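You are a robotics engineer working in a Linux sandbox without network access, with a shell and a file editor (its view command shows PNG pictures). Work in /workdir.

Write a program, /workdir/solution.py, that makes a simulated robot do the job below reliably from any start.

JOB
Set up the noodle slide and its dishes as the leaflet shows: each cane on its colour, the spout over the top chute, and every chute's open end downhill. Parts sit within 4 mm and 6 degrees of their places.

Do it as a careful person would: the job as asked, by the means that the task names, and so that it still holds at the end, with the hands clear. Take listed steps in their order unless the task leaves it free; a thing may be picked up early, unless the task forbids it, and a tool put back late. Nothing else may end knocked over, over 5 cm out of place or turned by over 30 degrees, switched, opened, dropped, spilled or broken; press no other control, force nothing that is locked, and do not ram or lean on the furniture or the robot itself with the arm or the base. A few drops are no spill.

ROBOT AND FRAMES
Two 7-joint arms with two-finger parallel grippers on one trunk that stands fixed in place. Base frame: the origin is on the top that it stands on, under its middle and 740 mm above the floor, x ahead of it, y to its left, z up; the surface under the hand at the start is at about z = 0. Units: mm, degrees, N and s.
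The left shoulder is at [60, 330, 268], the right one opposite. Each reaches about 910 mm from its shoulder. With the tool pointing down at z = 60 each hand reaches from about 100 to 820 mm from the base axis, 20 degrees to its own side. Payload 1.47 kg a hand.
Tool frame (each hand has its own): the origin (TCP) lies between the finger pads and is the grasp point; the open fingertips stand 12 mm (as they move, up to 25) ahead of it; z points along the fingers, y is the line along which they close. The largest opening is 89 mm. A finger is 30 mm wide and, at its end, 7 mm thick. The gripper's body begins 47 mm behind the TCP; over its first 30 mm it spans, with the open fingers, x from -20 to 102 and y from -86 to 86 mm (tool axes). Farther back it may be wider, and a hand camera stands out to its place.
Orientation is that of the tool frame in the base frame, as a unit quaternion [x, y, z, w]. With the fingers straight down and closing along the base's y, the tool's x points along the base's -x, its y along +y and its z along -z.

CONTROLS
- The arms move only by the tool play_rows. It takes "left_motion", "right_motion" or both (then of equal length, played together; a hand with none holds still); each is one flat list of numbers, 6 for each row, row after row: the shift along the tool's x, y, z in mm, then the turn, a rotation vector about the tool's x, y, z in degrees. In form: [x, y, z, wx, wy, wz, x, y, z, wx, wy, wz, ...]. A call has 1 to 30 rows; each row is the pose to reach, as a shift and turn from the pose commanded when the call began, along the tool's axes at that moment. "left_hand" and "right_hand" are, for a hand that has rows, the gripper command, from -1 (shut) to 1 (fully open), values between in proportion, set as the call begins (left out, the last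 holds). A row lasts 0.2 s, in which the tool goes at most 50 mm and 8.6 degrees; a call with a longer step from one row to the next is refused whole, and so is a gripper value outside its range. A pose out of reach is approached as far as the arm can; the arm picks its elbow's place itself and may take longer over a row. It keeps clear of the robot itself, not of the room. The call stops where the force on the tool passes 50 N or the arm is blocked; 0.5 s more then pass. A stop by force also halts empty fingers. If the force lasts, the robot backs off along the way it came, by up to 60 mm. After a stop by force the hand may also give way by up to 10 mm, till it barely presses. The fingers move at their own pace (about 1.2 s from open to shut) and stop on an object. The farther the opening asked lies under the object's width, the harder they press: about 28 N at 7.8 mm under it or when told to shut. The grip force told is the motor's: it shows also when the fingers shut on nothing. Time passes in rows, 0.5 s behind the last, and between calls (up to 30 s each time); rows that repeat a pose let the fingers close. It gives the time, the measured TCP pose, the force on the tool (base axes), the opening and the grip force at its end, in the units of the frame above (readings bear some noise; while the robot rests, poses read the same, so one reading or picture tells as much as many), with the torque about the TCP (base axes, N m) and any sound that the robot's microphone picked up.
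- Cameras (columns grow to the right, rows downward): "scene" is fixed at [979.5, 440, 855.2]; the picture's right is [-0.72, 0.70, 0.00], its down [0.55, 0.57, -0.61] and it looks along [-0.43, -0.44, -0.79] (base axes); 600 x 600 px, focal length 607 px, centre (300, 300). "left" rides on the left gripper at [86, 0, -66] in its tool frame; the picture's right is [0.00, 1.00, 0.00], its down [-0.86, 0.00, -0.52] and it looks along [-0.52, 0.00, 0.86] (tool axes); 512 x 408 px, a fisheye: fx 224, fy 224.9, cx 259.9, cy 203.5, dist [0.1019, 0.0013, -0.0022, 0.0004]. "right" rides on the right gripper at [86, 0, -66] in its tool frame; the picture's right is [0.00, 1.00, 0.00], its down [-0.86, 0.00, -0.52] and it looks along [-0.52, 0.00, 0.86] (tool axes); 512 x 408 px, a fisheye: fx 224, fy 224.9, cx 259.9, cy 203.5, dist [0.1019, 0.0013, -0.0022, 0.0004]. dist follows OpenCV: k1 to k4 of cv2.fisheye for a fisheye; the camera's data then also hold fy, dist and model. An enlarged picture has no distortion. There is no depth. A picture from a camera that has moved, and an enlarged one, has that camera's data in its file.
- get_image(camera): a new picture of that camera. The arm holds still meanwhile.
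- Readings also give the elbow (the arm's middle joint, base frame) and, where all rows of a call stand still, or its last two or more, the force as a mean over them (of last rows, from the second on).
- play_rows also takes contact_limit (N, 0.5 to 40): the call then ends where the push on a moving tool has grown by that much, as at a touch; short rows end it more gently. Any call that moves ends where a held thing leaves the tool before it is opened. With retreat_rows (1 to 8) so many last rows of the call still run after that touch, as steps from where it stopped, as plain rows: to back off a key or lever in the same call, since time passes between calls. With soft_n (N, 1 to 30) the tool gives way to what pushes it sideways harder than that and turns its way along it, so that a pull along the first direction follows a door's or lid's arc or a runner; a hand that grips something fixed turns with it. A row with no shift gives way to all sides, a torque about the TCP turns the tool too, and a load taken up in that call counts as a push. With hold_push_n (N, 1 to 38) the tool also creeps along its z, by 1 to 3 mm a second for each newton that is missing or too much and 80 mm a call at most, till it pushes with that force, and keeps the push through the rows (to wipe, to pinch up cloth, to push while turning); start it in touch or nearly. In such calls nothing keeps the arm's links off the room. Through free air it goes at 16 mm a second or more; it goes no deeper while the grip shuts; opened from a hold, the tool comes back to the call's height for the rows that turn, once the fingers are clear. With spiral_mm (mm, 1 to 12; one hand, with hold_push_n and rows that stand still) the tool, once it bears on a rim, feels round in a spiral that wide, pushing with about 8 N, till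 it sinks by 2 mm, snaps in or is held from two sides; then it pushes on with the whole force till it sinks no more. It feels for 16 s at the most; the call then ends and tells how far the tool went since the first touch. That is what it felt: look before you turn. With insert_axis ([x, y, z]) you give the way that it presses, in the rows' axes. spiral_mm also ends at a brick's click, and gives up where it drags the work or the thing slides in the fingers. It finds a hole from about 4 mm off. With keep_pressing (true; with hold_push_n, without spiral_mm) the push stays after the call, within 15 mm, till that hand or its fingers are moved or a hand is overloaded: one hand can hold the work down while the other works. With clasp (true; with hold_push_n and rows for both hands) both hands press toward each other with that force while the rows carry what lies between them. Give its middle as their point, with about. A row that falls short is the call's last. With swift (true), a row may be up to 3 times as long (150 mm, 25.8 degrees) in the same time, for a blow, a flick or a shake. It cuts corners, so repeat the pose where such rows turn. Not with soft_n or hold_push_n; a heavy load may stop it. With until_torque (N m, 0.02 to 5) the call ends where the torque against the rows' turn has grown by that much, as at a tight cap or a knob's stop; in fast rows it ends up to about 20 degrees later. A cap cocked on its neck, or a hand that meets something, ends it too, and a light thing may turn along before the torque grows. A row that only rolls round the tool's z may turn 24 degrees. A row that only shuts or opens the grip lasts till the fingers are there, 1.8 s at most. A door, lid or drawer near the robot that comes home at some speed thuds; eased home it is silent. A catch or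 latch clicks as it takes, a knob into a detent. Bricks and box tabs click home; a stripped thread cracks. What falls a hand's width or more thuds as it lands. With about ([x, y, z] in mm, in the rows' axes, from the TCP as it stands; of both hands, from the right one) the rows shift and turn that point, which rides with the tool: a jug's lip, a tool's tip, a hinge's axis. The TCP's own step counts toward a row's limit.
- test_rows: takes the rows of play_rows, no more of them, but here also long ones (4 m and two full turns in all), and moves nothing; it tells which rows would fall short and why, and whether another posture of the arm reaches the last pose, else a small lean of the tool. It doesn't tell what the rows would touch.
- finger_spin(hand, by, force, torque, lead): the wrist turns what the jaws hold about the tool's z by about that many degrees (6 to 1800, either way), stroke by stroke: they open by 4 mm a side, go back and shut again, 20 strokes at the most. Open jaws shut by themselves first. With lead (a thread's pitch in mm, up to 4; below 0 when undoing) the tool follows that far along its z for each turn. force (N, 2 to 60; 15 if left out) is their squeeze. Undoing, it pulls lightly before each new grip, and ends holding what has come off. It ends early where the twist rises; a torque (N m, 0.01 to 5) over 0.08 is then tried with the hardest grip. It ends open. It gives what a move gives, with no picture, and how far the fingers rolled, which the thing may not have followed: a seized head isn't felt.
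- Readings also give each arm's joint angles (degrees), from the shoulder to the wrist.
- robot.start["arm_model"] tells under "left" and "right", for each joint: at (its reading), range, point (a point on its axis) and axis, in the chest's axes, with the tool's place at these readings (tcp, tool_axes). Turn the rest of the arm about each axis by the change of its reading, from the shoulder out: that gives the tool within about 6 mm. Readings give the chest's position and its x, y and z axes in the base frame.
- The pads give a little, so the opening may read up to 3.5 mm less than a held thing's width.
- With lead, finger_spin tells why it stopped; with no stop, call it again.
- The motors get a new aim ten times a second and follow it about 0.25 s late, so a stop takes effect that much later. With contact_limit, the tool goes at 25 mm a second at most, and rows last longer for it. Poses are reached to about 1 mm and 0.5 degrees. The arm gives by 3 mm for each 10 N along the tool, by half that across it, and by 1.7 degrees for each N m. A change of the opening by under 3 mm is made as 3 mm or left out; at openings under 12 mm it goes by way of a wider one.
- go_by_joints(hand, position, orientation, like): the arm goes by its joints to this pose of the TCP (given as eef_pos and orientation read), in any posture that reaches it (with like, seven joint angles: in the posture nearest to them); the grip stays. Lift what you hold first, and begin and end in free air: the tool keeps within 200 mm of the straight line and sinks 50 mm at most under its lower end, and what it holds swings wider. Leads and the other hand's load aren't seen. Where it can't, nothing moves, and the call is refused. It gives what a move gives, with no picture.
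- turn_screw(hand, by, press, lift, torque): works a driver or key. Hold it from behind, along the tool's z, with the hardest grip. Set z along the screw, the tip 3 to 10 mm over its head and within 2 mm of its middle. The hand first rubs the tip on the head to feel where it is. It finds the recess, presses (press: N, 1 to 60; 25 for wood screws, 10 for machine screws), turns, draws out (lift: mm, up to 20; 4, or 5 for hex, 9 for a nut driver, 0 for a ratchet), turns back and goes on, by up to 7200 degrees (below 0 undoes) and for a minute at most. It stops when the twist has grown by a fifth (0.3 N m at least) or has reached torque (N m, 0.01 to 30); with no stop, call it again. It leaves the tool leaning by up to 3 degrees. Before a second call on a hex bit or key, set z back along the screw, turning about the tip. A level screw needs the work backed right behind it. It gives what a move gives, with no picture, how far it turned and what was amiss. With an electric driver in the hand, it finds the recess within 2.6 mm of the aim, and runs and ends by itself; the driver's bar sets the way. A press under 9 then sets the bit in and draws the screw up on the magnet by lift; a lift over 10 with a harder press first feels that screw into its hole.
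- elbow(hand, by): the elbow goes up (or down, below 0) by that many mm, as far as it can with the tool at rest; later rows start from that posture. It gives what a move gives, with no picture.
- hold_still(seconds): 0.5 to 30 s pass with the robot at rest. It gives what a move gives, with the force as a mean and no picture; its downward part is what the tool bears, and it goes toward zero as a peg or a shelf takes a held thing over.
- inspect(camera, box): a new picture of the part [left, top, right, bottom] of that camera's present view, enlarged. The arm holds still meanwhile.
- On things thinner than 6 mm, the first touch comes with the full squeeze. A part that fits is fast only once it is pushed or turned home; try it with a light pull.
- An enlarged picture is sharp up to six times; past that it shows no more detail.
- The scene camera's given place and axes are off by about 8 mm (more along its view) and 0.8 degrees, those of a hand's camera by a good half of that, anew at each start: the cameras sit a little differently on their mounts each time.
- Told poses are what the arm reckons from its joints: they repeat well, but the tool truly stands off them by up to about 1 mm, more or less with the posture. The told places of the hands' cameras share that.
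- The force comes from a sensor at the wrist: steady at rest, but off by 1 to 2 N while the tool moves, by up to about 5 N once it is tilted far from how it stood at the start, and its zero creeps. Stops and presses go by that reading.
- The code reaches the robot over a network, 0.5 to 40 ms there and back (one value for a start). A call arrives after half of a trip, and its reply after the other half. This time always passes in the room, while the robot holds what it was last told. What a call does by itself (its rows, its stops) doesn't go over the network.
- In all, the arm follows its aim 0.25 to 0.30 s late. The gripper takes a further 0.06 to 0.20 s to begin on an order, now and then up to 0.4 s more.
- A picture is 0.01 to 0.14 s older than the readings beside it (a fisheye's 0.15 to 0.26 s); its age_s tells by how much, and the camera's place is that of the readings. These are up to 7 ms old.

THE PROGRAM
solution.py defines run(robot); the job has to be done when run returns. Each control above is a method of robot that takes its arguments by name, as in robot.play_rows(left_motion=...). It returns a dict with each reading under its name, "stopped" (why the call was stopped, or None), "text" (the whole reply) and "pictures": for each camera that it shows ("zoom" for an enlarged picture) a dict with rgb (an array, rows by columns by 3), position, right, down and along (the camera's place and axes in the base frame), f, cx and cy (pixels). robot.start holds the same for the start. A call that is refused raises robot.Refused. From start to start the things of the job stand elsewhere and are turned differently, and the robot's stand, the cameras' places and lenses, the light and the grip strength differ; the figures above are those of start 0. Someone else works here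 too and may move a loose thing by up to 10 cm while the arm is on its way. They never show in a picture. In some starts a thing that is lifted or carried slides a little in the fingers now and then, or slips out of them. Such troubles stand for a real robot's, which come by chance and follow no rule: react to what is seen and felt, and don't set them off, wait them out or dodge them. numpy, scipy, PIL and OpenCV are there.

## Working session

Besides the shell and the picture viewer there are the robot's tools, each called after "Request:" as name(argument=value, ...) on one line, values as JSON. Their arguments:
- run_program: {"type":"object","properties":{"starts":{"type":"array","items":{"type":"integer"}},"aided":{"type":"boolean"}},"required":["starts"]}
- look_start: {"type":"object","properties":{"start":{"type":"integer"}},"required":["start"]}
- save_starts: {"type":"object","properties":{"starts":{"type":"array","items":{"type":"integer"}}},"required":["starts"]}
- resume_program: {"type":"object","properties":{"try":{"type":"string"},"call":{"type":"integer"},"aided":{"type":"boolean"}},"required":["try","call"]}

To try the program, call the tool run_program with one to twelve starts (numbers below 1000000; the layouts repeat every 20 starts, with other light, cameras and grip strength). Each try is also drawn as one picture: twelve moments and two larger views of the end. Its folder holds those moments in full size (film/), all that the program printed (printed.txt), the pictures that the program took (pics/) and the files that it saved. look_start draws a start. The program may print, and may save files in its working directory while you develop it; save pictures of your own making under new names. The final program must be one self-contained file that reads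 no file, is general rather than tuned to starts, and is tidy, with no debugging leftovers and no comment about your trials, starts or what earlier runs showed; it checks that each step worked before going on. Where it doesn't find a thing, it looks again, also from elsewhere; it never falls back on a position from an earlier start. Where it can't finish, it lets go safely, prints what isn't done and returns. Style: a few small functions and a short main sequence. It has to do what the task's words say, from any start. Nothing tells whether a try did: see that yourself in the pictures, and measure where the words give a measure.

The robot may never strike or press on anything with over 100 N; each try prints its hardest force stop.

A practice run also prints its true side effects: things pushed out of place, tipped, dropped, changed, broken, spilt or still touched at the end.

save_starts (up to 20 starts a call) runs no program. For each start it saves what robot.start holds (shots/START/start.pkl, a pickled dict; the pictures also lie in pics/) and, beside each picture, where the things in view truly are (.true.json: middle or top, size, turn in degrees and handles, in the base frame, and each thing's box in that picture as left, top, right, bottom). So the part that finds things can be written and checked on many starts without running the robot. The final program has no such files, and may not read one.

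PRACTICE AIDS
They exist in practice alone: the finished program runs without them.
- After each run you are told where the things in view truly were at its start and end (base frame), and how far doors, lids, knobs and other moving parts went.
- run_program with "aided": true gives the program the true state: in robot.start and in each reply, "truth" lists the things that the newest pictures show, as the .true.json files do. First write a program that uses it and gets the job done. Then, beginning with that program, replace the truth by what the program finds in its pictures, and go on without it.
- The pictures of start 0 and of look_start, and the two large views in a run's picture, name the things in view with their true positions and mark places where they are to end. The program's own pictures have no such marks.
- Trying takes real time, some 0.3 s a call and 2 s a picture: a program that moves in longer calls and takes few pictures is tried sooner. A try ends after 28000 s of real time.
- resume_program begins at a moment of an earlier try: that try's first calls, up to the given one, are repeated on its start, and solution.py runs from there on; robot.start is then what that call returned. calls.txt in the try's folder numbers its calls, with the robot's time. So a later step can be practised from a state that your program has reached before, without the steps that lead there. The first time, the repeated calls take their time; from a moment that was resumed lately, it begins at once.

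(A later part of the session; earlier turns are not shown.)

Request:
run_program(starts=[0], aided=true)

```text
start 0: the program ran to its end; ended at 5 s after 13 calls; force stops 0; side effects: none; picture: runs/003_start0/film.png
truly, at the start (base frame, mm): noodle slide base middle [533.0, -40.0, 18.0], turned -7.0 degrees; basin middle [640.0, -245.0, 23.0], turned 107.0 degrees; draining basket middle [602.0, -401.0, 28.0], turned -180.0 degrees; dipping cup middle [545.0, -235.0, 29.0], turned 90.0 degrees; dipping cup middle [501.0, -321.0, 29.0], turned -79.0 degrees; ginger pot middle [495.0, -389.0, 22.0], turned -31.0 degrees; pot lid middle [421.0, -398.0, 20.0], turned -10.0 degrees; yellow banded cane middle [379.0, 249.0, 25.0], turned -75.0 degrees; yellow banded cane middle [483.0, 188.0, 31.0], turned -50.0 degrees; bamboo chute middle [675.0, 275.0, 36.0], turned 90.0 degrees; blue banded cane middle [435.0, 129.0, 48.0], turned -161.0 degrees; blue banded cane middle [475.0, 295.0, 54.0], turned 90.0 degrees; bamboo chute middle [607.0, 275.0, 36.0], turned 90.0 degrees; red banded cane middle [430.0, 335.0, 76.0], turned 90.0 degrees; red banded cane middle [475.0, 375.0, 76.0], turned 90.0 degrees; bamboo chute middle [539.0, 275.0, 36.0], turned 90.0 degrees
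truly, at the end (base frame, mm): noodle slide base middle [533.0, -40.0, 18.0], turned -7.0 degrees; basin middle [640.0, -245.0, 23.0], turned 107.0 degrees; draining basket middle [602.0, -401.0, 28.0], turned -180.0 degrees; dipping cup middle [545.0, -235.0, 29.0], turned 90.0 degrees; dipping cup middle [501.0, -321.0, 29.0], turned -79.0 degrees; ginger pot middle [495.0, -389.0, 22.0], turned -31.0 degrees; pot lid middle [421.0, -398.0, 20.0], turned -10.0 degrees; yellow banded cane middle [379.0, 249.0, 25.0], turned -75.0 degrees; yellow banded cane middle [483.0, 188.0, 31.0], turned -50.0 degrees; bamboo chute middle [675.0, 275.0, 36.0], turned 90.0 degrees; blue banded cane middle [435.0, 129.0, 48.0], turned -161.0 degrees; blue banded cane middle [475.0, 295.0, 54.0], turned 90.0 degrees; bamboo chute middle [607.0, 275.0, 36.0], turned 90.0 degrees; red banded cane middle [430.0, 335.0, 76.0], turned 90.0 degrees; red banded cane middle [475.0, 375.0, 76.0], turned 90.0 degrees; bamboo chute middle [539.0, 275.0, 36.0], turned 90.0 degrees
ded cane', 'centre': [475.0, 375.0, 76.0], 'size': [24.0, 24.0, 140.0], 'yaw': 90.0, 'tilt': 0, 'foot_top_z': [6.0, 146.0]}, {'name': 'bamboo chute', 'centre': [539.0, 275.0, 36.0], 'size': [180.0, 40.0, 58.0], 'yaw': 90.0, 'tilt': 0, 'foot_top_z': [7.0, 65.0]}]
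[{'name': 'noodle slide base', 'centre': [533.0, -40.0, 18.0], 'size': [270.0, 230.0, 36.0], 'yaw': -7.0, 'tilt': 0, 'foot_top_z': [0.0, 36.0]}, {'name': 'basin', 'centre': [640.0, -245.0, 23.0], 'size': [96.0, 96.0, 34.0], 'yaw': 107.0, 'tilt': 0, 'foot_top_z': [6.0, 40.0]}, {'name': 'draining basket', 'centre': [602.0, -401.0, 28.0], 'size': [80.0, 80.0, 44.0], 'yaw': -180.0, 'tilt': 0, 'foot_top_z': [6.0, 50.0]}, {'name': 'dipping cup', 'centre': [545.0, -235.0, 29.0], 'size': [46.0, 46.0, 46.0], 'yaw': 90.0, 'tilt': 0, 'foot_top_z': [6.0, 52.0]}, {'name': 'dipping cup', 'centre': [501.0, -321.0, 29.0], 'size': [46.0, 46.0, 46.0], 'yaw': -79.0, 'tilt': 0, 'foot_top_z': [6.0, 52.0]}, {'name': 'ginger pot', 'centre': [495.0, -389.0, 22.0], 'size': [38.0, 38.0, 32.0], 'yaw': -31.0, 'tilt': 0, 'foot_top_z': [6.0, 38.0]}, {'name': 'pot lid', 'centre': [421.0, -398.0, 20.0], 'size': [40.0, 40.0, 27.0], 'yaw': -10.0, 'tilt': 0, 'foot_top_z': [6.0, 33.0]}, {'name': 'yellow banded cane', 'centre': [379.0, 249.0, 25.0], 'size': [24.0, 24.0, 50.0], 'yaw': -75.0, 'tilt': 0, 'foot_top_z': [0.0, 50.0]}, {'name': 'yellow banded cane', 'centre': [483.0, 188.0, 31.0], 'size': [24.0, 24.0, 50.0], 'yaw': -50.0, 'tilt': 0, 'foot_top_z': [6.0, 56.0]}, {'name': 'bamboo chute', 'centre': [675.0, 275.0, 36.0], 'size': [180.0, 40.0, 58.0], 'yaw': 90.0, 'tilt': 0, 'foot_top_z': [7.0, 65.0]}, {'name': 'blue banded cane', 'centre': [435.0, 129.0, 48.0], 'size': [24.0, 24.0, 95.0], 'yaw': -161.0, 'tilt': 0, 'foot_top_z': [0.0, 95.0]}, {'name': 'blue banded cane', 'centre': [475.0, 295.0, 54.0], 'size': [24.0, 24.0, 95.0], 'yaw': 90.0, 'tilt': 0, 'foot_top_z': [6.0, 101.0]}, {'name': 'bamboo chute', 'centre': [607.0, 275.0, 36.0], 'size': [180.0, 40.0, 58.0], 'yaw': 90.0, 'tilt': 0, 'foot_top_z':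 [7.0, 65.0]}, {'name': 'red banded cane', 'centre': [430.0, 335.0, 76.0], 'size': [24.0, 24.0, 140.0], 'yaw': 90.0, 'tilt': 0, 'foot_top_z': [6.0, 146.0]}, {'name': 'red banded cane', 'centre': [475.0, 375.0, 76.0], 'size': [24.0, 24.0, 140.0], 'yaw': 90.0, 'tilt': 0, 'foot_top_z': [6.0, 146.0]}, {'name': 'bamboo chute', 'centre': [539.0, 275.0, 36.0], 'size': [180.0, 40.0, 58.0], 'yaw': 90.0, 'tilt': 0, 'foot_top_z': [7.0, 65.0]}]
```

```bash
cd /workdir; ls -R runs/003_start0; cut -c1-400 runs/003_start0/printed.txt | head -90; cat runs/003_start0/calls.txt | cut -c1-200; python3 -c "
from PIL import Image;import glob
for f in sorted(glob.glob('runs/003_start0/*/*.png')):print(f,Image.open(f).size)"
```

```text
runs/003_start0:
calls.txt
film
film.png
pics
printed.txt
solution.py

runs/003_start0/film:
00_0s.png
01_0s.png
02_0s.png
03_5s.png
04_5s.png
05_5s.png
06_5s.png
07_5s.png
08_5s.png
09_5s.png
10_5s.png
11_5s.png

runs/003_start0/pics:
000_left.json
000_left.png
000_right.json
000_right.png
000_scene.json
000_scene.png
003_scene.json
003_scene.png
004_zoom.json
004_zoom.png
005_zoom.json
005_zoom.png
006_zoom.json
006_zoom.png
007_zoom.json
007_zoom.png
008_zoom.json
008_zoom.png
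009_zoom.json
009_zoom.png
010_zoom.json
010_zoom.png
011_zoom.json
011_zoom.png
012_zoom.json
012_zoom.png
013_right.json
013_right.png
[{'name': 'noodle slide base', 'centre': [533.0, -40.0, 18.0], 'size': [270.0, 230.0, 36.0], 'yaw': -7.0, 'tilt': 0, 'foot_top_z': [0.0, 36.0]}, {'name': 'basin', 'centre': [640.0, -245.0, 23.0], 'size': [96.0, 96.0, 34.0], 'yaw': 107.0, 'tilt': 0, 'foot_top_z': [6.0, 40.0]}, {'name': 'draining basket', 'centre': [602.0, -401.0, 28.0], 'size': [80.0, 80.0, 44.0], 'yaw': -180.0, 'tilt': 0, 'foot_to
t: 2.6
left_eef_pos: [379.4, 420.7, 379.2]
left_orientation: [0.001, 1.0, -0.001, -0.001]
left_force: [0.0, -0.2, -0.3]
left_wrist_torque: [0.04, 0.0, -0.01]
left_gripper_width: 88.7
left_gripper_force: 0.1
left_joint angles: [39.1, -37.3, -36.2, 116.7, -21.0, 94.6, -172.9]
left_elbow: [-32.0, 444.9, 527.1]
right_eef_pos: [359.3, -154.7, 324.2]
right_orientation: [0.001, 1.0, 0.001, 0.0]
right_force: [0.0, 0.0, 0.0]
right_wrist_torque: [0.0, 0.0, 0.0]
right_gripper_width: 88.7
right_gripper_force: 0.0
right_joint angles: [60.7, -28.7, -23.6, 125.6, -11.2, 81.1, -138.4]
right_elbow: [29.8, -426.0, 548.0]
left joints allow a turn about the tool's z of: [60.0, -360.0]
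chest position: [0.1, -0.1, 268.2]
chest axes: [[1.0, 0.0, 0.0], [0.0, 1.0, 0.0], [0.0, 0.0, 1.0]]
['stopped', 'text', 't', 'left_eef_pos', 'left_orientation', 'left_force', 'left_wrist_torque', 'left_gripper_width', 'left_gripper_force', 'left_joint angles', 'left_elbow', 'right_eef_pos', 'right_orientation', 'right_force', 'right_wrist_torque', 'right_gripper_width', 'right_gripper_force', 'right_joint angles', 'right_elbow', "left joints allow a turn about the tool's z of", 'chest position',
t: 4.7
left_eef_pos: [379.5, 420.0, 379.5]
left_orientation: [0.001, 1.0, 0.0, 0.0]
left_force: [0.3, -0.4, -0.1]
left_wrist_torque: [0.05, 0.04, -0.01]
left_gripper_width: 88.7
left_gripper_force: 0.0
left_joint angles: [39.0, -37.3, -36.0, 116.8, -21.0, 94.6, -172.8]
left_elbow: [-31.9, 443.9, 527.1]
right_eef_pos: [379.9, -420.2, 380.4]
right_orientation: [0.0, 1.0, 0.003, 0.001]
right_force: [-0.1, 0.0, 0.0]
right_wrist_torque: [0.0, -0.02, -0.01]
right_gripper_width: 88.7
right_gripper_force: 0.0
right_joint angles: [52.1, -44.0, -41.6, 115.7, -27.6, 98.8, -165.1]
right_elbow: [-20.1, -489.9, 506.1]
right joints allow a turn about the tool's z of: [360.0, -60.0]
chest position: [0.1, -0.1, 268.2]
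chest axes: [[1.0, 0.0, 0.0], [0.0, 1.0, 0.0], [0.0, 0.0, 1.0]]
['stopped', 'text', 't', 'left_eef_pos', 'left_orientation', 'left_force', 'left_wrist_torque', 'left_gripper_width', 'left_gripper_force', 'left_joint angles', 'left_elbow', 'right_eef_pos', 'right_orientation', 'right_force', 'right_wrist_torque', 'right_gripper_width', 'right_gripper_force', 'right_joint angles', 'right_elbow', "right joints allow a turn about the tool's z of", 'chest position'
taken
2.07 times; it has an f, cx and cy of its own
{'position': array([979.5, 440. , 855.2]), 'right': array([-0.7173,  0.6967,  0.    ]), 'down': array([ 0.5497,  0.5659, -0.6145]), 'along': array([-0.4281, -0.4408, -0.7889]), 'f': 1256.0, 'cx': 20.7, 'cy': 506.9, 'age_s': 0.08, 'rgb': (600, 600, 3)}
[{'name': 'noodle slide base', 'centre': [533.0, -40.0, 18.0], 'size': [270.0, 230.0, 36.0], 'yaw': -7.0, 'tilt': 0, 'foot_top_z': [0.0, 36.0]}, {'name': 'basin', 'centre': [640.0, -245.0, 23.0], 'size': [96.0, 96.0, 34.0], 'yaw': 107.0, 'tilt': 0, 'foot_top_z': [6.0, 40.0]}, {'name': 'draining basket', 'centre': [602.0, -401.0, 28.0], 'size': [80.0, 80.0, 44.0], 'yaw': -180.0, 'tilt': 0, 'foot_to
[{'name': 'noodle slide base', 'centre': [533.0, -40.0, 18.0], 'size': [270.0, 230.0, 36.0], 'yaw': -7.0, 'tilt': 0, 'foot_top_z': [0.0, 36.0]}, {'name': 'basin', 'centre': [640.0, -245.0, 23.0], 'size': [96.0, 96.0, 34.0], 'yaw': 107.0, 'tilt': 0, 'foot_top_z': [6.0, 40.0]}, {'name': 'draining basket', 'centre': [602.0, -401.0, 28.0], 'size': [80.0, 80.0, 44.0], 'yaw': -180.0, 'tilt': 0, 'foot_to
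1 2.6 s play_rows
2 4.7 s play_rows
3 4.7 s get_image
4 4.8 s inspect
5 4.8 s inspect
6 4.8 s inspect
7 4.9 s inspect
8 4.9 s inspect
9 5.0 s inspect
10 5.0 s inspect
11 5.0 s inspect
12 5.1 s inspect
13 5.1 s get_image
runs/003_start0/film/00_0s.png (640, 400)
runs/003_start0/film/01_0s.png (640, 400)
runs/003_start0/film/02_0s.png (640, 400)
runs/003_start0/film/03_5s.png (640, 400)
runs/003_start0/film/04_5s.png (640, 400)
runs/003_start0/film/05_5s.png (640, 400)
runs/003_start0/film/06_5s.png (640, 400)
runs/003_start0/film/07_5s.png (640, 400)
runs/003_start0/film/08_5s.png (640, 400)
runs/003_start0/film/09_5s.png (640, 400)
runs/003_start0/film/10_5s.png (640, 400)
runs/003_start0/film/11_5s.png (640, 400)
runs/003_start0/pics/000_left.png (512, 408)
runs/003_start0/pics/000_right.png (512, 408)
runs/003_start0/pics/000_scene.png (600, 600)
runs/003_start0/pics/003_scene.png (600, 600)
runs/003_start0/pics/004_zoom.png (600, 600)
runs/003_start0/pics/005_zoom.png (600, 600)
runs/003_start0/pics/006_zoom.png (600, 600)
runs/003_start0/pics/007_zoom.png (600, 600)
runs/003_start0/pics/008_zoom.png (600, 600)
runs/003_start0/pics/009_zoom.png (600, 600)
runs/003_start0/pics/010_zoom.png (600, 600)
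runs/003_start0/pics/011_zoom.png (600, 600)
runs/003_start0/pics/012_zoom.png (600, 600)
runs/003_start0/pics/013_right.png (512, 408)
```

View /workdir/runs/003_start0/film.png

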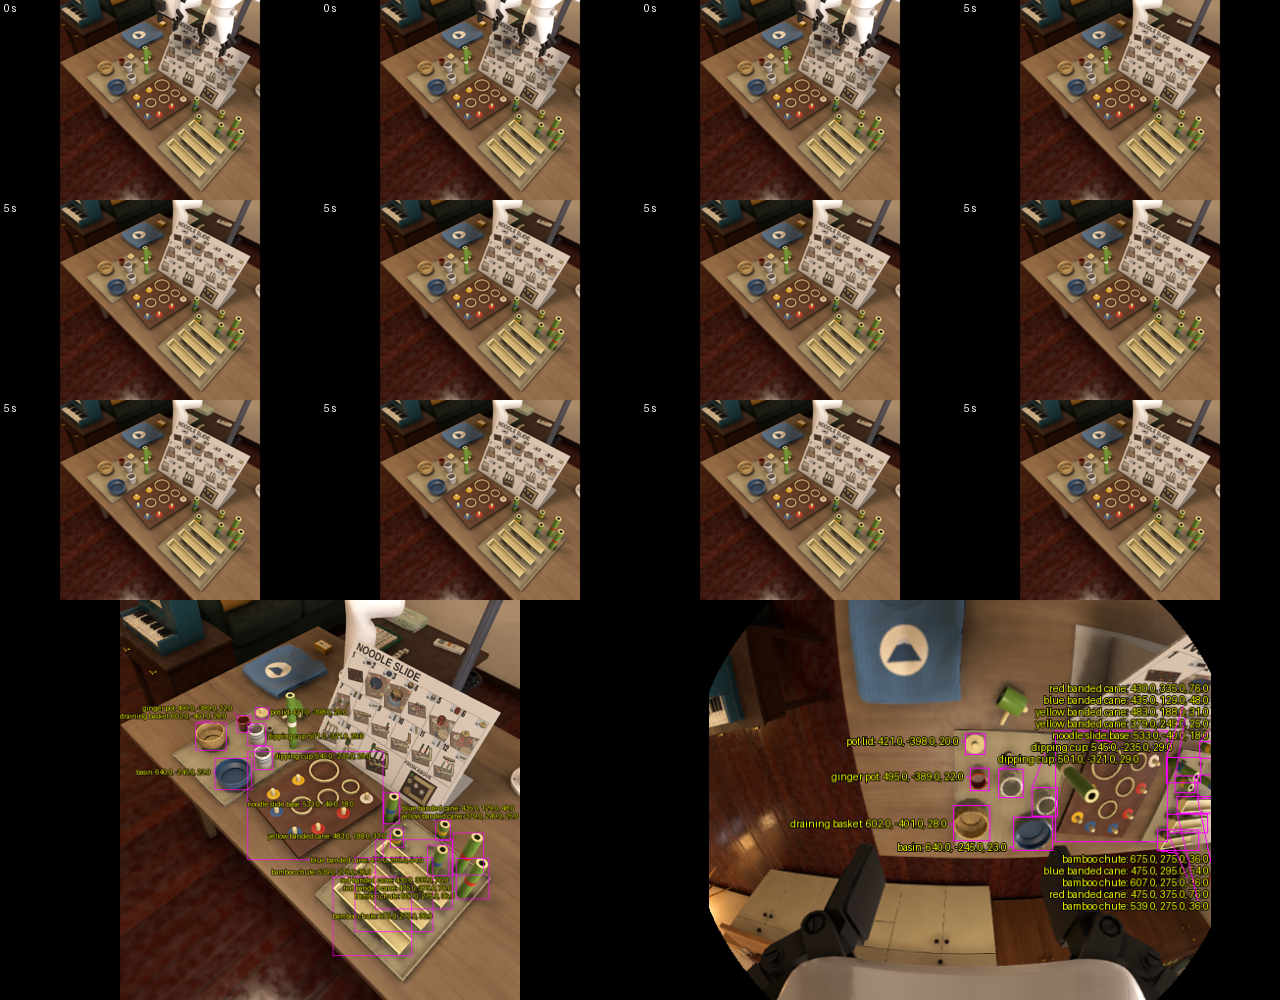

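```bash
cd /workdir; cat > tmp/mont.py <<'E'
import sys
from PIL import Image, ImageDraw
out=sys.argv[1];cols=int(sys.argv[2]);sc=float(sys.argv[3]);fs=sys.argv[4:]
ims=[Image.open(f).convert('RGB') for f in fs]
ims=[i.resize((int(i.width*sc),int(i.height*sc)),Image.LANCZOS) for i in ims]
w=max(i.width for i in ims);h=max(i.height for i in ims)
M=Image.new('RGB',(w*cols,h*((len(ims)+cols-1)//cols)))
for k,i in enumerate(ims):
    ImageDraw.Draw(i).text((2,2),'/'.join(fs[k].split('/')[-3::2]) if 'runs' in fs[k] else fs[k].split('/')[-1],fill=(0,255,255))
    M.paste(i,(w*(k%cols),h*(k//cols)))
M.save(out)
E
python3 tmp/mont.py tmp/a.png 3 1 runs/003_start0/pics/0{05,06,07,08,09,10}_zoom.png
```

```text
(no output)
```

View /workdir/tmp/a.png

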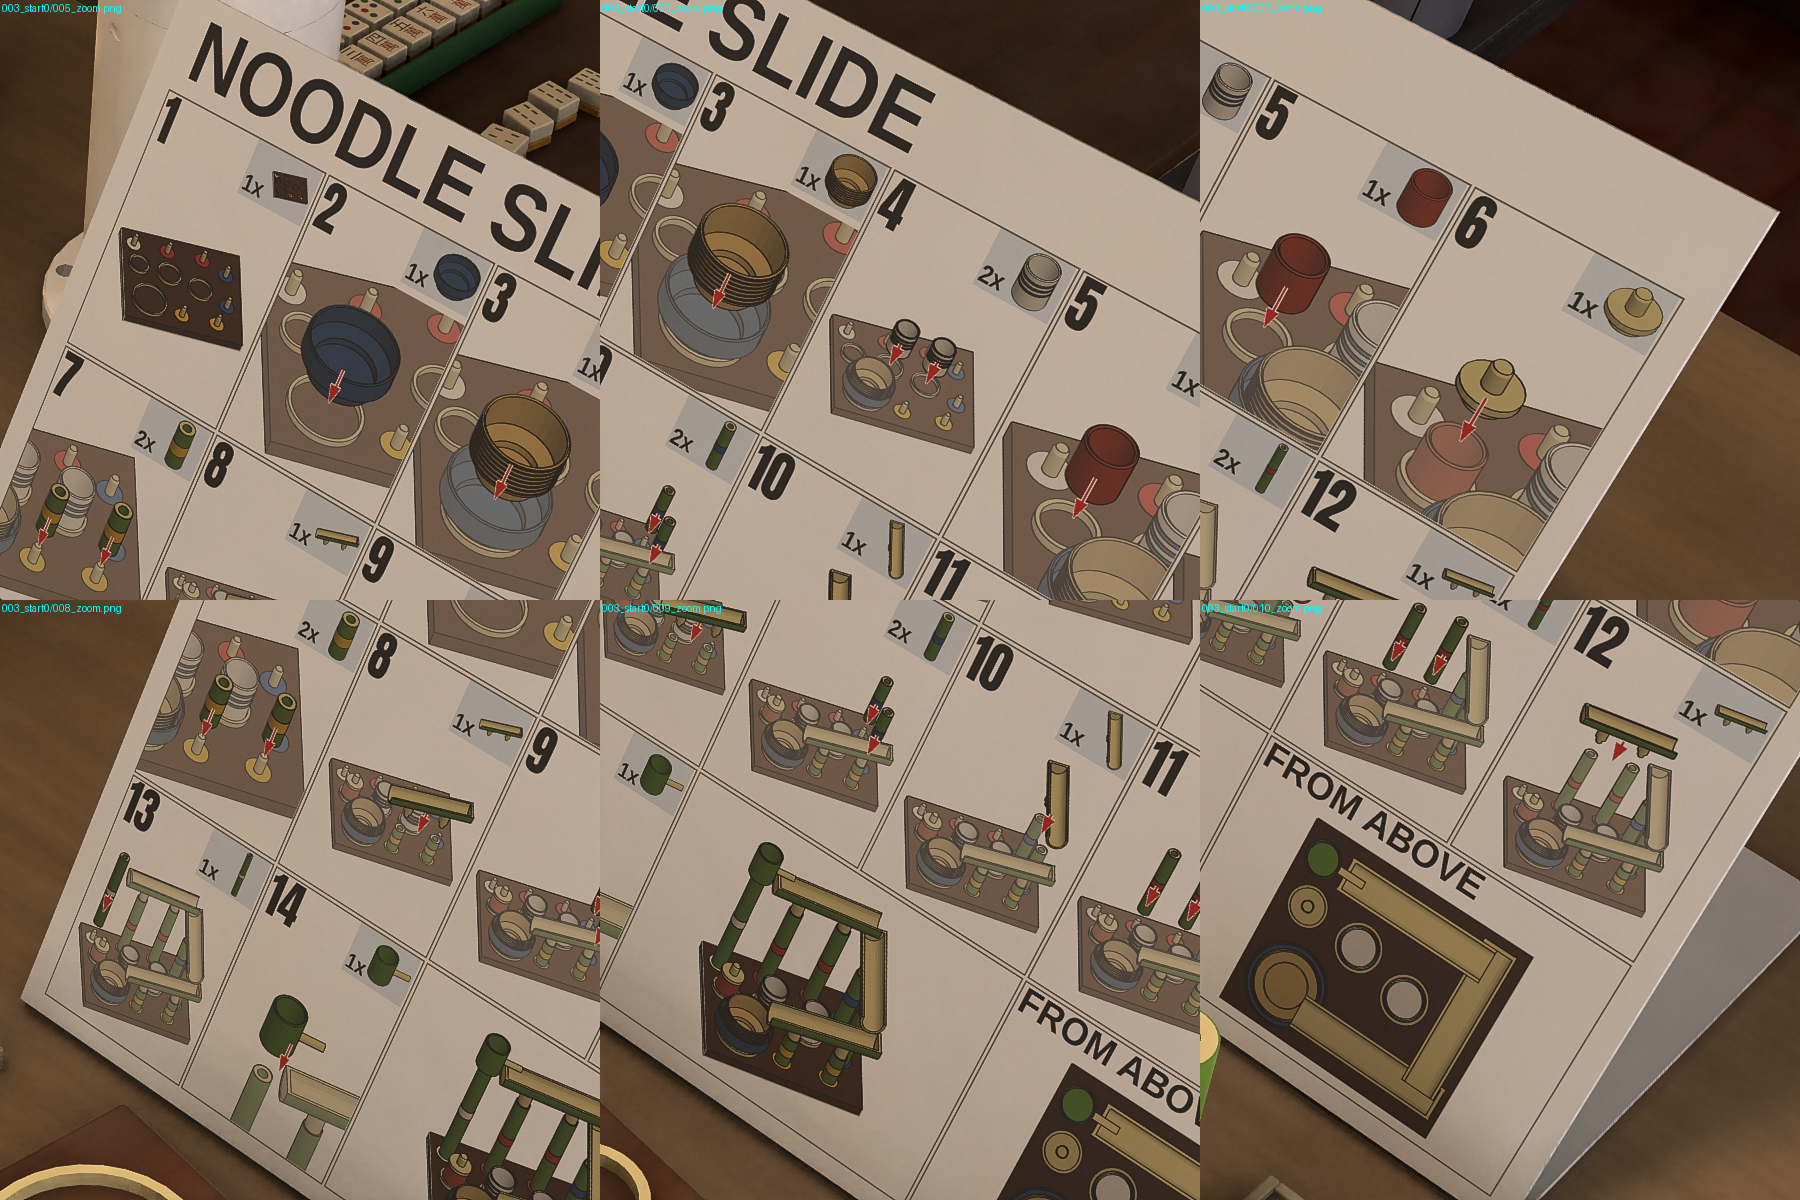

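```bash
cd /workdir; python3 tmp/mont.py tmp/a.png 3 1 runs/003_start0/pics/0{11,12}_zoom.png runs/003_start0/pics/013_right.png; python3 - <<'E'
import pickle
from PIL import Image
M=Image.new('RGB',(5*360,4*300))
for s in range(20):
    d=pickle.load(open(f'/workdir/shots/{s}/start.pkl','rb'))
    M.paste(Image.fromarray(d['pictures']['right']['rgb']).crop((60,60,300,260)).resize((360,300),Image.LANCZOS),(360*(s%5),300*(s//5)))
M.save('/workdir/tmp/b.png')
E
```

```text
(no output)
```

View /workdir/tmp/a.png

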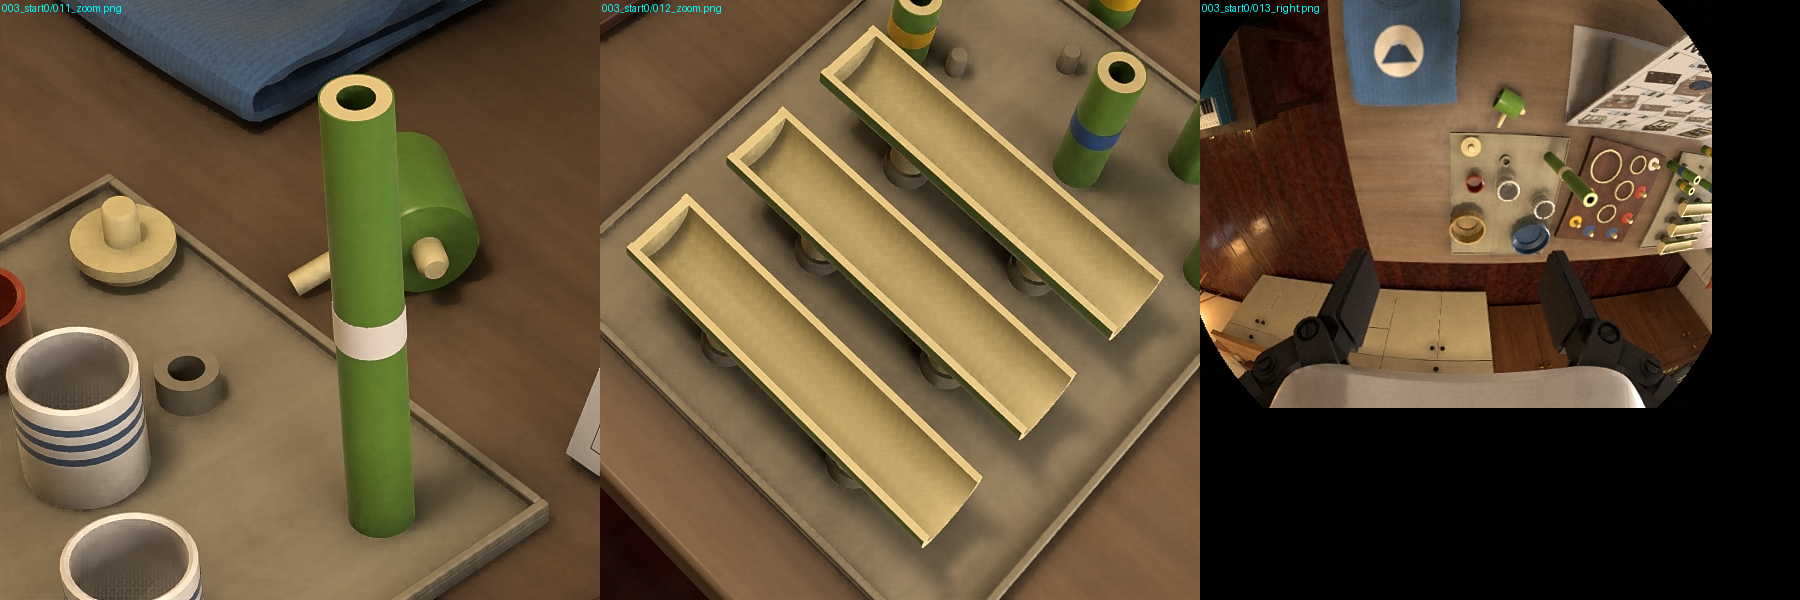

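View /workdir/tmp/b.png

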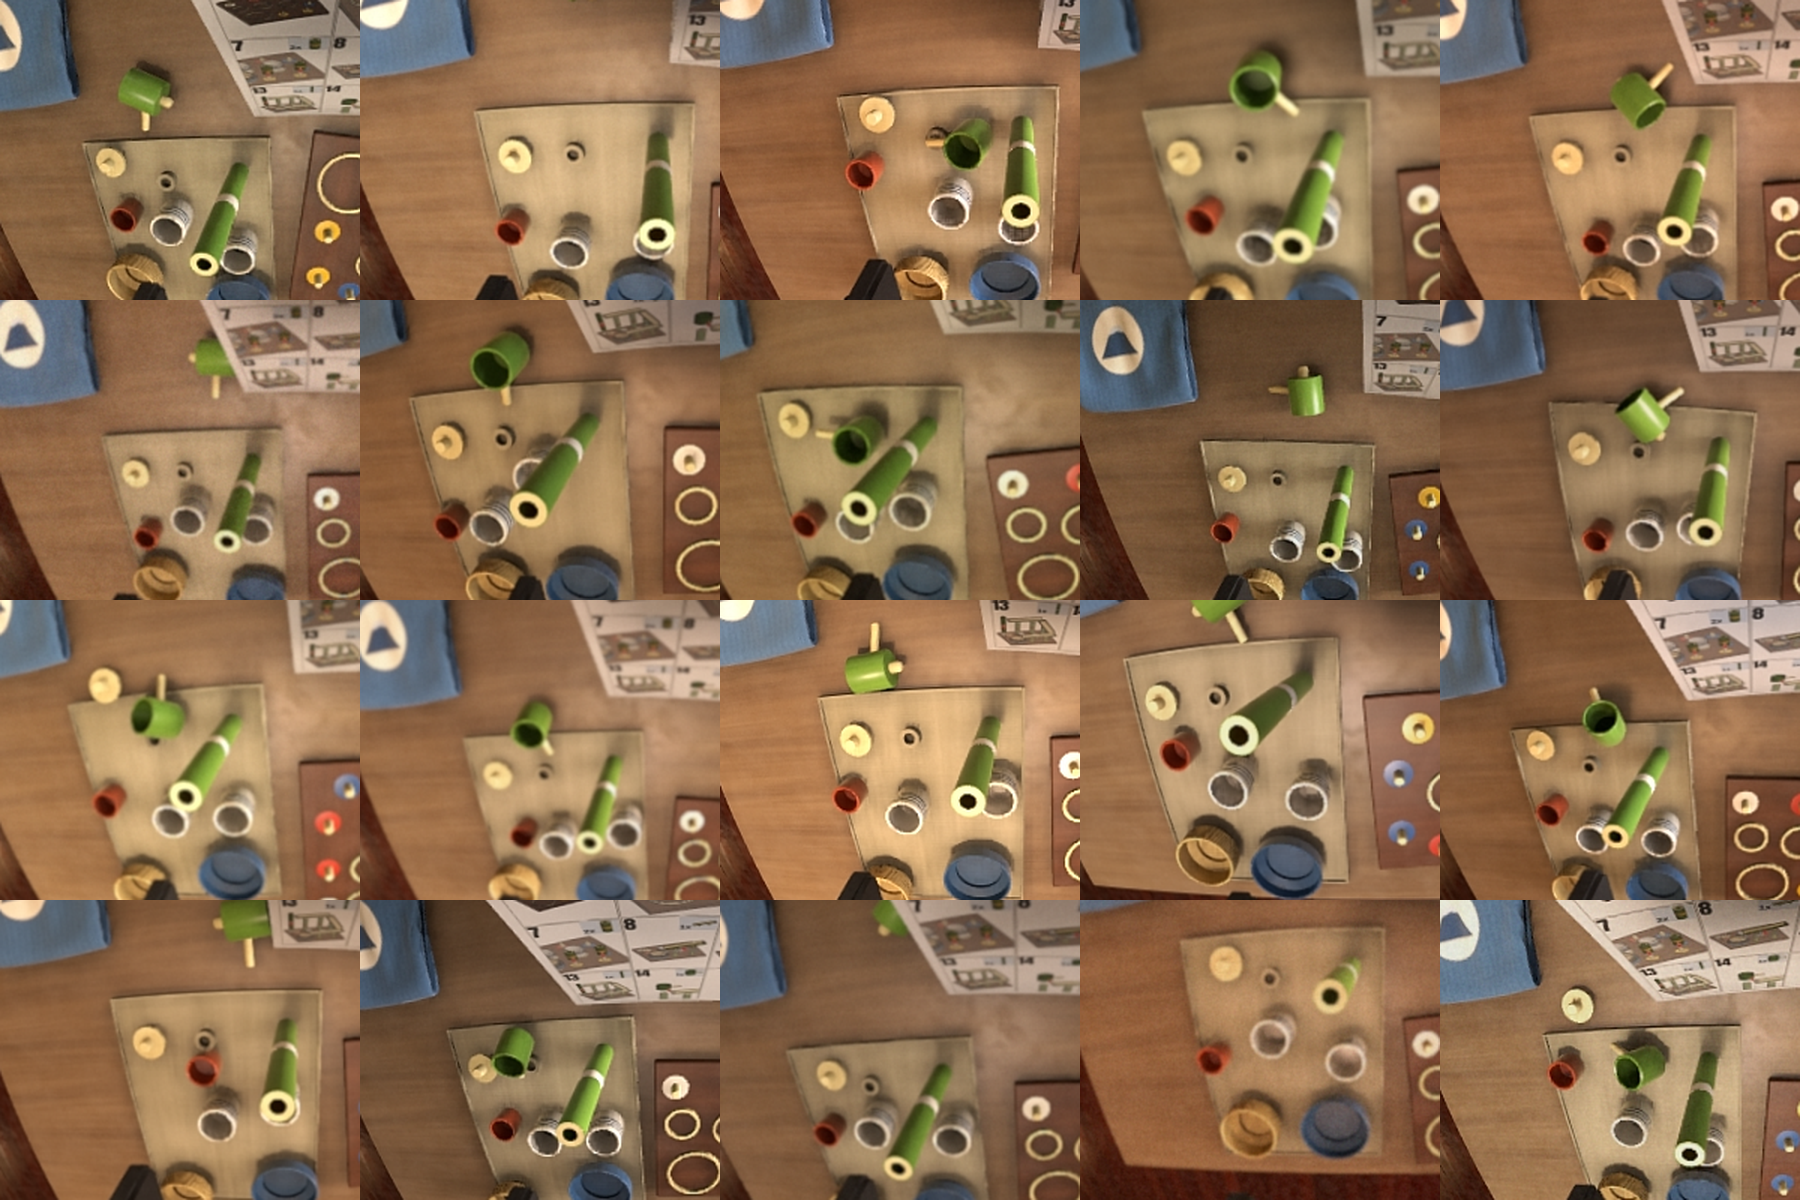

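```bash
cd /workdir; mkdir -p dev; cat > dev/xlib.py <<'E'
import numpy as np, pickle
from scipy.spatial.transform import Rotation as Rot
DOWN=Rot.from_quat([0,1,0,0])
def ori(yaw,tilt=0,roll=0):
    return Rot.from_euler('z',yaw,degrees=True)*DOWN*Rot.from_euler('yx',[tilt,roll],degrees=True)
class X:
    def __init__(s,robot):
        s.r=robot;s.st=robot.start;s.log=[]
        s.cmd={h:(np.array(s.st[h+'_eef_pos']),Rot.from_quat(s.st[h+'_orientation'])) for h in('left','right')}
        s.cam0=robot.start['pictures']
    def pose(s,h): return np.array(s.st[h+'_eef_pos']),Rot.from_quat(s.st[h+'_orientation'])
    def move(s,h,p,R=None,step=35,hold=2,**kw):
        p0,R0=s.cmd[h]
        if R is None:R=R0
        p=np.array(p,float)
        d=R0.inv().apply(p-p0);w=(R0.inv()*R).as_rotvec(degrees=True)
        n=int(max(np.linalg.norm(d)/step,np.linalg.norm(w)/8))+1
        rows=[float(v) for i in list(range(1,n+1))+[n]*hold for v in list(d*i/n)+list(w*i/n)]
        s.st=s.r.play_rows(**{h+'_motion':rows},**kw)
        s.cmd[h]=(p,R)
        q,Q=s.pose(h)
        print(s.st['t'],h,p,'err',np.round(q-p,1),np.round((Q*R.inv()).as_rotvec(degrees=True),2),s.st['stopped'],s.st[h+'_joint angles'],'F',s.st[h+'_force'],'w',s.st[h+'_gripper_width'],s.st[h+'_gripper_force'],s.st.get(h+" joints allow a turn about the tool's z of"))
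        extra=[l for l in s.st['text'].split('\n') if not l.startswith(('left','right','chest','t:'))]
        if extra: print('   ',extra)
        if s.st['stopped']: s.cmd[h]=(q,Q)
    def pix(s,cam,P):
        c=s.cam0[cam]
        if cam=='scene':
            v=np.array([c['right'],c['down'],c['along']])@(np.array(P)-c['position'])
            return np.array([c['cx'],c['cy']])+c['f']*v[:2]/v[2],np.linalg.norm(v)
        p,R=s.pose(cam)
        v=np.array([[0,1,0],[-.8563,0,-.5164],[-.5164,0,.8563]])@(R.inv().apply(np.array(P)-p)-[86,0,-66])
        r=np.hypot(*v[:2]);t=np.arctan2(r,v[2]);t=t*(1+.1*t*t)
        return np.array([c['cx'],c['cy']])+c['f']*t*v[:2]/max(r,1e-9),np.linalg.norm(v)
    def shot(s,cam,P=None,rad=None,box=None,tag=''):
        if P is not None:
            u,d=s.pix(cam,P);h=s.cam0[cam]['f']*np.arctan(rad/d)
            box=[int(u[0]-h),int(u[1]-h),int(u[0]+h),int(u[1]+h)]
        try:
            r=s.r.inspect(camera=cam,box=box) if box else s.r.get_image(camera=cam)
        except s.r.Refused as e:
            print('refused',box,e);return
        pic=list(r['pictures'].values())[0]
        print('shot',len(s.log),tag,cam,box,pic['rgb'].shape,pic['f'],pic['cx'],pic['cy'],np.round(pic['along'],3),r['text'][:80],[k for k in r if k not in('truth',)][:8])
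        s.log.append(dict(cam=cam,pic=dict(pic),tag=tag,box=box,st={k:v for k,v in s.st.items() if k not in('pictures','text')}))
    def save(s): pickle.dump(s.log,open('log.pkl','wb'))
E
cat > dev/e1.py <<'E'
def run(robot):
    x=X(robot)
    B=[598,-27,16]
    x.move('left',[450,420,380])
    x.move('right',[560,-300,330],ori(0))
    x.shot('scene',B,200,tag='base')
    def look(h,T,yaw,tilt,dist,rad,tag):
        R=ori(yaw,tilt);a=R.apply([-.35,0,.937])
        x.move(h,np.array(T)-a*dist-R.apply([86,0,-66]),R)
        x.shot(h,T,rad,tag=tag)
    look('right',B,0,20,380,190,'base')
    x.shot('right')
    x.shot('right',box=[0,0,512,408])
    x.shot('right',box=[60,200,460,400])
    look('right',B,-60,0,380,190,'base')
    look('right',B,-120,20,380,190,'base')
    look('right',B,-180,0,380,190,'base')
    look('right',B,-90,-10,380,190,'base')
    look('right',B,0,0,380,190,'base')
    parts=dict(basin=([650,-255,23],62),basket=([670,-386,28],56),cup=([562,-337,29],42),pot=([542,-415,22],40),lid=([450,-395,20],40),spout=([300,-360,20],70),white=([450,-235,100],110),socket=([460,-315,10],40))
    T=[520,-330,20]
    for yaw,tilt in [(0,20),(0,-10),(-90,-15),(-180,0)]:
        look('right',T,yaw,tilt,400,220,'tray')
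        for k,(p,r) in parts.items(): x.shot('right',p,r,tag=k)
    x.move('right',[560,-200,330],ori(-90))
    x.move('right',[600,-30,150],ori(0))
    for k,(p,r) in parts.items(): x.shot('scene',p,r*1.2,tag=k)
    x.save()
E
cat dev/xlib.py dev/e1.py > solution.py
```

```text
(no output)
```

Request:
run_program(starts=[1], aided=true)

```text
start 1: the program ran to its end; ended at 42 s after 68 calls; force stops 0; side effects: none; picture: runs/004_start1/film.png
truly, at the start (base frame, mm): noodle slide base middle [598.0, -27.0, 18.0], turned 93.0 degrees; basin middle [650.0, -255.0, 23.0], turned 90.0 degrees; draining basket middle [670.0, -386.0, 28.0], turned 100.0 degrees; dipping cup middle [545.0, -235.0, 29.0], turned 90.0 degrees; dipping cup middle [562.0, -337.0, 29.0], turned 170.0 degrees; ginger pot middle [542.0, -415.0, 22.0], turned 52.0 degrees; pot lid middle [450.0, -395.0, 20.0], turned 90.0 degrees; yellow banded cane middle [415.0, 189.0, 31.0], turned -146.0 degrees; yellow banded cane middle [475.0, 215.0, 31.0], turned 90.0 degrees; bamboo chute middle [675.0, 275.0, 36.0], turned 90.0 degrees; blue banded cane middle [268.0, 276.0, 48.0], turned -68.0 degrees; blue banded cane middle [475.0, 295.0, 54.0], turned 90.0 degrees; bamboo chute middle [607.0, 275.0, 36.0], turned 90.0 degrees; red banded cane middle [430.0, 335.0, 76.0], turned 90.0 degrees; red banded cane middle [475.0, 375.0, 76.0], turned 90.0 degrees; bamboo chute middle [539.0, 275.0, 36.0], turned 90.0 degrees
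truly, at the end (base frame, mm): noodle slide base middle [598.0, -27.0, 18.0], turned 93.0 degrees; basin middle [650.0, -255.0, 23.0], turned 90.0 degrees; draining basket middle [670.0, -386.0, 28.0], turned 100.0 degrees; dipping cup middle [545.0, -235.0, 29.0], turned 90.0 degrees; dipping cup middle [562.0, -337.0, 29.0], turned 170.0 degrees; ginger pot middle [542.0, -415.0, 22.0], turned 52.0 degrees; pot lid middle [450.0, -395.0, 20.0], turned 90.0 degrees; yellow banded cane middle [415.0, 189.0, 31.0], turned -146.0 degrees; yellow banded cane middle [475.0, 215.0, 31.0], turned 90.0 degrees; bamboo chute middle [675.0, 275.0, 36.0], turned 90.0 degrees; blue banded cane middle [268.0, 276.0, 48.0], turned -68.0 degrees; blue banded cane middle [475.0, 295.0, 54.0], turned 90.0 degrees; bamboo chute middle [607.0, 275.0, 36.0], turned 90.0 degrees; red banded cane middle [430.0, 335.0, 76.0], turned 90.0 degrees; red banded cane middle [475.0, 375.0, 76.0], turned 90.0 degrees; bamboo chute middle [539.0, 275.0, 36.0], turned 90.0 degrees
 has an f, cx and cy of its own ['stopped', 'text', '3.18 times; it has an f, cx and cy of its own', 'pictures']
shot 39 socket right [176, 175, 216, 215] (512, 512, 3) 1910.0 816.0 330.6 [-0.393 -0.001 -0.92 ] 8.53 times; it has an f, cx and cy of its own ['stopped', 'text', '8.53 times; it has an f, cx and cy of its own', 'pictures']
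38.4 right [ 560. -200.  330.] err [ -39.3 -107.5   -2.9] [ 0.08 -7.54 -0.08] None [87.8, -35.1, -65.2, 111.0, -35.4, 79.5, -59.7] F [0.2, -0.1, 0.1] w 88.8 0.1 [250.0, -130.0]
41.7 right [600. -30. 150.] err [ -15.2 -107.     3.8] [-0.11 -7.68  0.11] None [138.0, -49.9, -99.3, 106.4, -59.2, 68.3, -122.7] F [0.3, -0.2, 0.1] w 88.8 0.1 [320.0, -50.0]
shot 40 basin scene [274, 383, 361, 470] (600, 600, 3) 3717.2 179.3 -572.4 [-0.222  0.539 -0.812] 6.90 times; it has an f, cx and cy of its own ['stopped', 'text', '6.90 times; it has an f, cx and cy of its own', 'pictures']
shot 41 basket scene [257, 464, 340, 547] (600, 600, 3) 3896.3 310.8 -1185.5 [-0.222  0.539 -0.812] 7.23 times; it has an f, cx and cy of its own ['stopped', 'text', '7.23 times; it has an f, cx and cy of its own', 'pictures']
shot 42 cup scene [218, 420, 278, 480] (600, 600, 3) 5389.9 820.0 -1200.0 [-0.222  0.539 -0.812] 10.00 times; it has an f, cx and cy of its own ['stopped', 'text', '10.00 times; it has an f, cx and cy of its own', 'pictures']
shot 43 pot scene [186, 463, 243, 521] (600, 600, 3) 5575.8 1184.5 -1686.2 [-0.222  0.539 -0.812] 10.34 times; it has an f, cx and cy of its own ['stopped', 'text', '10.34 times; it has an f, cx and cy of its own', 'pictures']
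shot 44 lid scene [142, 431, 197, 487] (600, 600, 3) 5774.9 1698.2 -1403.6 [-0.222  0.539 -0.812] 10.71 times; it has an f, cx and cy of its own ['stopped', 'text', '10.71 times; it has an f, cx and cy of its own', 'pictures']
shot 45 spout scene [58, 361, 149, 452] (600, 600, 3) 3553.8 1595.6 -402.2 [-0.222  0.539 -0.812] 6.59 times; it has an f, cx and cy of its own ['stopped', 'text', '6.59 times; it has an f, cx and cy of its own', 'pictures']
shot 46 white scene [131, 275, 288, 432] (600, 600, 3) 2059.8 645.9 95.5 [-0.222  0.539 -0.812] 3.82 times; it has an f, cx and cy of its own ['stopped', 'text', '3.82 times; it has an f, cx and cy of its own', 'pictures']
shot 47 socket scene [173, 393, 227, 447] (600, 600, 3) 5988.8 1411.1 -1033.3 [-0.222  0.539 -0.812] 11.11 times; it has an f, cx and cy of its own ['stopped', 'text', '11.11 times; it has an f, cx and cy of its own', 'pictures']
```

```bash
cd /workdir; ls runs/004_start1; grep -v "^shot [1-4][0-9]" runs/004_start1/printed.txt | sed "s/\['stopped.*//" | cut -c1-220; python3 tmp/mont.py tmp/a.png 4 0.9 $(ls runs/004_start1/pics/*.png | sed -n 4,15p)
```

```text
calls.txt
film
film.png
log.pkl
pics
printed.txt
solution.py
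2.8 left [450. 420. 380.] err [ 0.1  0.6 -0.5] [-0.11 -0.11  0.  ] None [61.8, -31.5, -54.2, 105.6, -25.1, 93.7, -169.7] F [0.1, -0.2, -0.1] w 88.8 0.1 [40.0, -360.0]
5.0 right [ 560. -300.  330.] err [0.1 0.6 0. ] [0.   0.11 0.11] None [112.2, -24.0, -92.9, 93.9, -24.0, 85.3, -159.0] F [-0.1, 0.0, 0.1] w 88.8 0.1 [350.0, -40.0]
shot 0 base scene [232, 211, 438, 416] (600, 600, 3) 1569.9 198.1 260.7 [-0.222  0.539 -0.812] 2.91 times; it has an f, cx and cy of its own 
7.1 right [653.0408096  -27.         304.64218832] err [ -37.  -106.9    9.4] [-0.13 -7.83 -0.09] None [175.4, -56.3, -103.6, 37.5, -51.0, 118.7, -142.7] F [-0.1, -0.1, 0.1] w 88.8 0.0 [310.0, -30.0]
shot 1 base right [222, 60, 421, 260] (512, 512, 3) 460.4 86.7 377.3 [ 0.323 -0.004 -0.946] 2.06 times; it has an f, cx and cy of its own 
shot 2  right None (408, 512, 3) 224.0 259.9 203.5 [ 0.324 -0.004 -0.946] taken 
shot 3  right [0, 0, 512, 408] (512, 512, 3) 119.4 255.8 255.8 [ 0.324 -0.004 -0.946] 0.53 times; it has an f, cx and cy of its own 
shot 4  right [60, 200, 460, 400] (512, 512, 3) 177.4 255.6 132.3 [ 0.324 -0.004 -0.946] 0.79 times; it has an f, cx and cy of its own 
9.9 right [574.5         13.70319398 306.06      ] err [ -36.3 -107.9   -1.2] [ 0.23 -8.08  0.08] None [136.2, -35.8, -86.6, 98.1, -42.2, 80.5, -65.7] F [0.1, 0.0, 0.2] w 88.8 0.1 [260.0, -120.0]
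refused [184, -3, 398, 211] -3 is not a number from 0 to 408
12.5 right [570.4795952  -74.66673936 304.64218832] err [ -36.2 -107.3   -1.1] [-0.19 -7.76  0.05] None [93.7, -39.5, -66.6, 123.1, -35.1, 53.3, -20.1] F [0.2, 0.0, 0.2] w 88.8 0.0 [220.0, -170.0]
shot 5 base right [126, 8, 325, 207] (512, 512, 3) 425.2 352.1 504.7 [ 0.035 -0.172 -0.984] 1.90 times; it has an f, cx and cy of its own 
15.1 right [645.   -27.   306.06] err [ -36.9 -107.1    8.8] [ 0.11 -7.68 -0.23] None [151.4, -26.3, -115.7, 85.2, -28.3, 77.0, 37.0] F [0.0, -0.1, 0.0] w 88.8 0.0 [140.0, -230.0]
shot 6 base right [99, 64, 297, 262] (512, 512, 3) 466.1 426.3 369.8 [-0.398  0.002 -0.917] 2.08 times; it has an f, cx and cy of its own 
18.6 right [598.          69.65435481 293.49187249] err [ -34.3 -107.2    1.8] [-0.01 -8.06 -0.03] None [168.7, -37.7, -109.2, 78.1, -47.5, 92.0, -32.9] F [0.2, -0.2, 0.0] w 88.8 0.1 [210.0, -150.0]
refused [142, -16, 369, 210] -16 is not a number from 0 to 408
22.0 right [551.   -27.   306.06] err [ -35.4 -107.3   -4.2] [ 0.11 -8.02 -0.11] None [126.7, -48.3, -72.6, 105.6, -52.4, 87.9, -120.0] F [0.1, 0.1, 0.2] w 88.8 0.1 [320.0, -60.0]
shot 7 base right [222, 58, 421, 258] (512, 512, 3) 458.9 86.7 382.7 [ 0.63  -0.001 -0.776] 2.05 times; it has an f, cx and cy of its own 
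24.8 right [ 574.87241874 -330.          328.64616904] err [ -39.5 -107.1   -1.1] [-0.04 -7.94 -0.23] None [113.5, -54.2, -78.3, 79.0, -50.8, 117.0, -156.9] F [-0.1, 0.1, 0.1] w 88.8 0.0 [360.0, -20.0]
shot 8 tray right [209, 50, 431, 271] (512, 512, 3) 400.1 103.3 366.8 [ 0.326 -0.003 -0.945] 1.79 times; it has an f, cx and cy of its own 
shot 9 basin right [322, 198, 381, 257] (512, 512, 3) 1670.8 -471.8 61.3 [ 0.326 -0.004 -0.945] 7.46 times; it has an f, cx and cy of its own 
refused [269, -4, 342, 68] -4 is not a number from 0 to 408
27.1 right [ 413.19782407 -330.          314.73163254] err [ -35.9 -107.1  -22.5] [ 0.02 -8.06 -0.23] None [63.8, -85.3, -44.2, 141.6, -59.3, 97.4, -146.7] F [0.3, -0.3, 0.1] w 88.8 0.0 [360.0, -30.0]
refused [275, -26, 372, 70] -26 is not a number from 0 to 408
30.9 right [ 520.         -197.91668425  304.30166672] err [ -35.  -107.2   -8. ] [-0.24 -7.91  0.22] None [81.5, -30.3, -56.2, 120.6, -42.5, 81.3, -51.6] F [0.1, -0.2, 0.0] w 88.8 0.0 [240.0, -140.0]
refused [129, -23, 385, 231] -23 is not a number from 0 to 408
refused [98, -48, 290, 143] -48 is not a number from 0 to 408
34.6 right [ 574.  -330.   328.8] err [ -39.6 -107.2   -1.5] [ 0.   -8.15 -0.11] None [68.9, -21.2, -70.9, 107.6, -20.7, 72.2, 3.1] F [0.1, 0.0, 0.0] w 88.8 0.0 [180.0, -210.0]
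38.4 right [ 560. -200.  330.] err [ -39.3 -107.5   -2.9] [ 0.08 -7.54 -0.08] None [87.8, -35.1, -65.2, 111.0, -35.4, 79.5, -59.7] F [0.2, -0.1, 0.1] w 88.8 0.1 [250.0, -130.0]
41.7 right [600. -30. 150.] err [ -15.2 -107.     3.8] [-0.11 -7.68  0.11] None [138.0, -49.9, -99.3, 106.4, -59.2, 68.3, -122.7] F [0.3, -0.2, 0.1] w 88.8 0.1 [320.0, -50.0]
```

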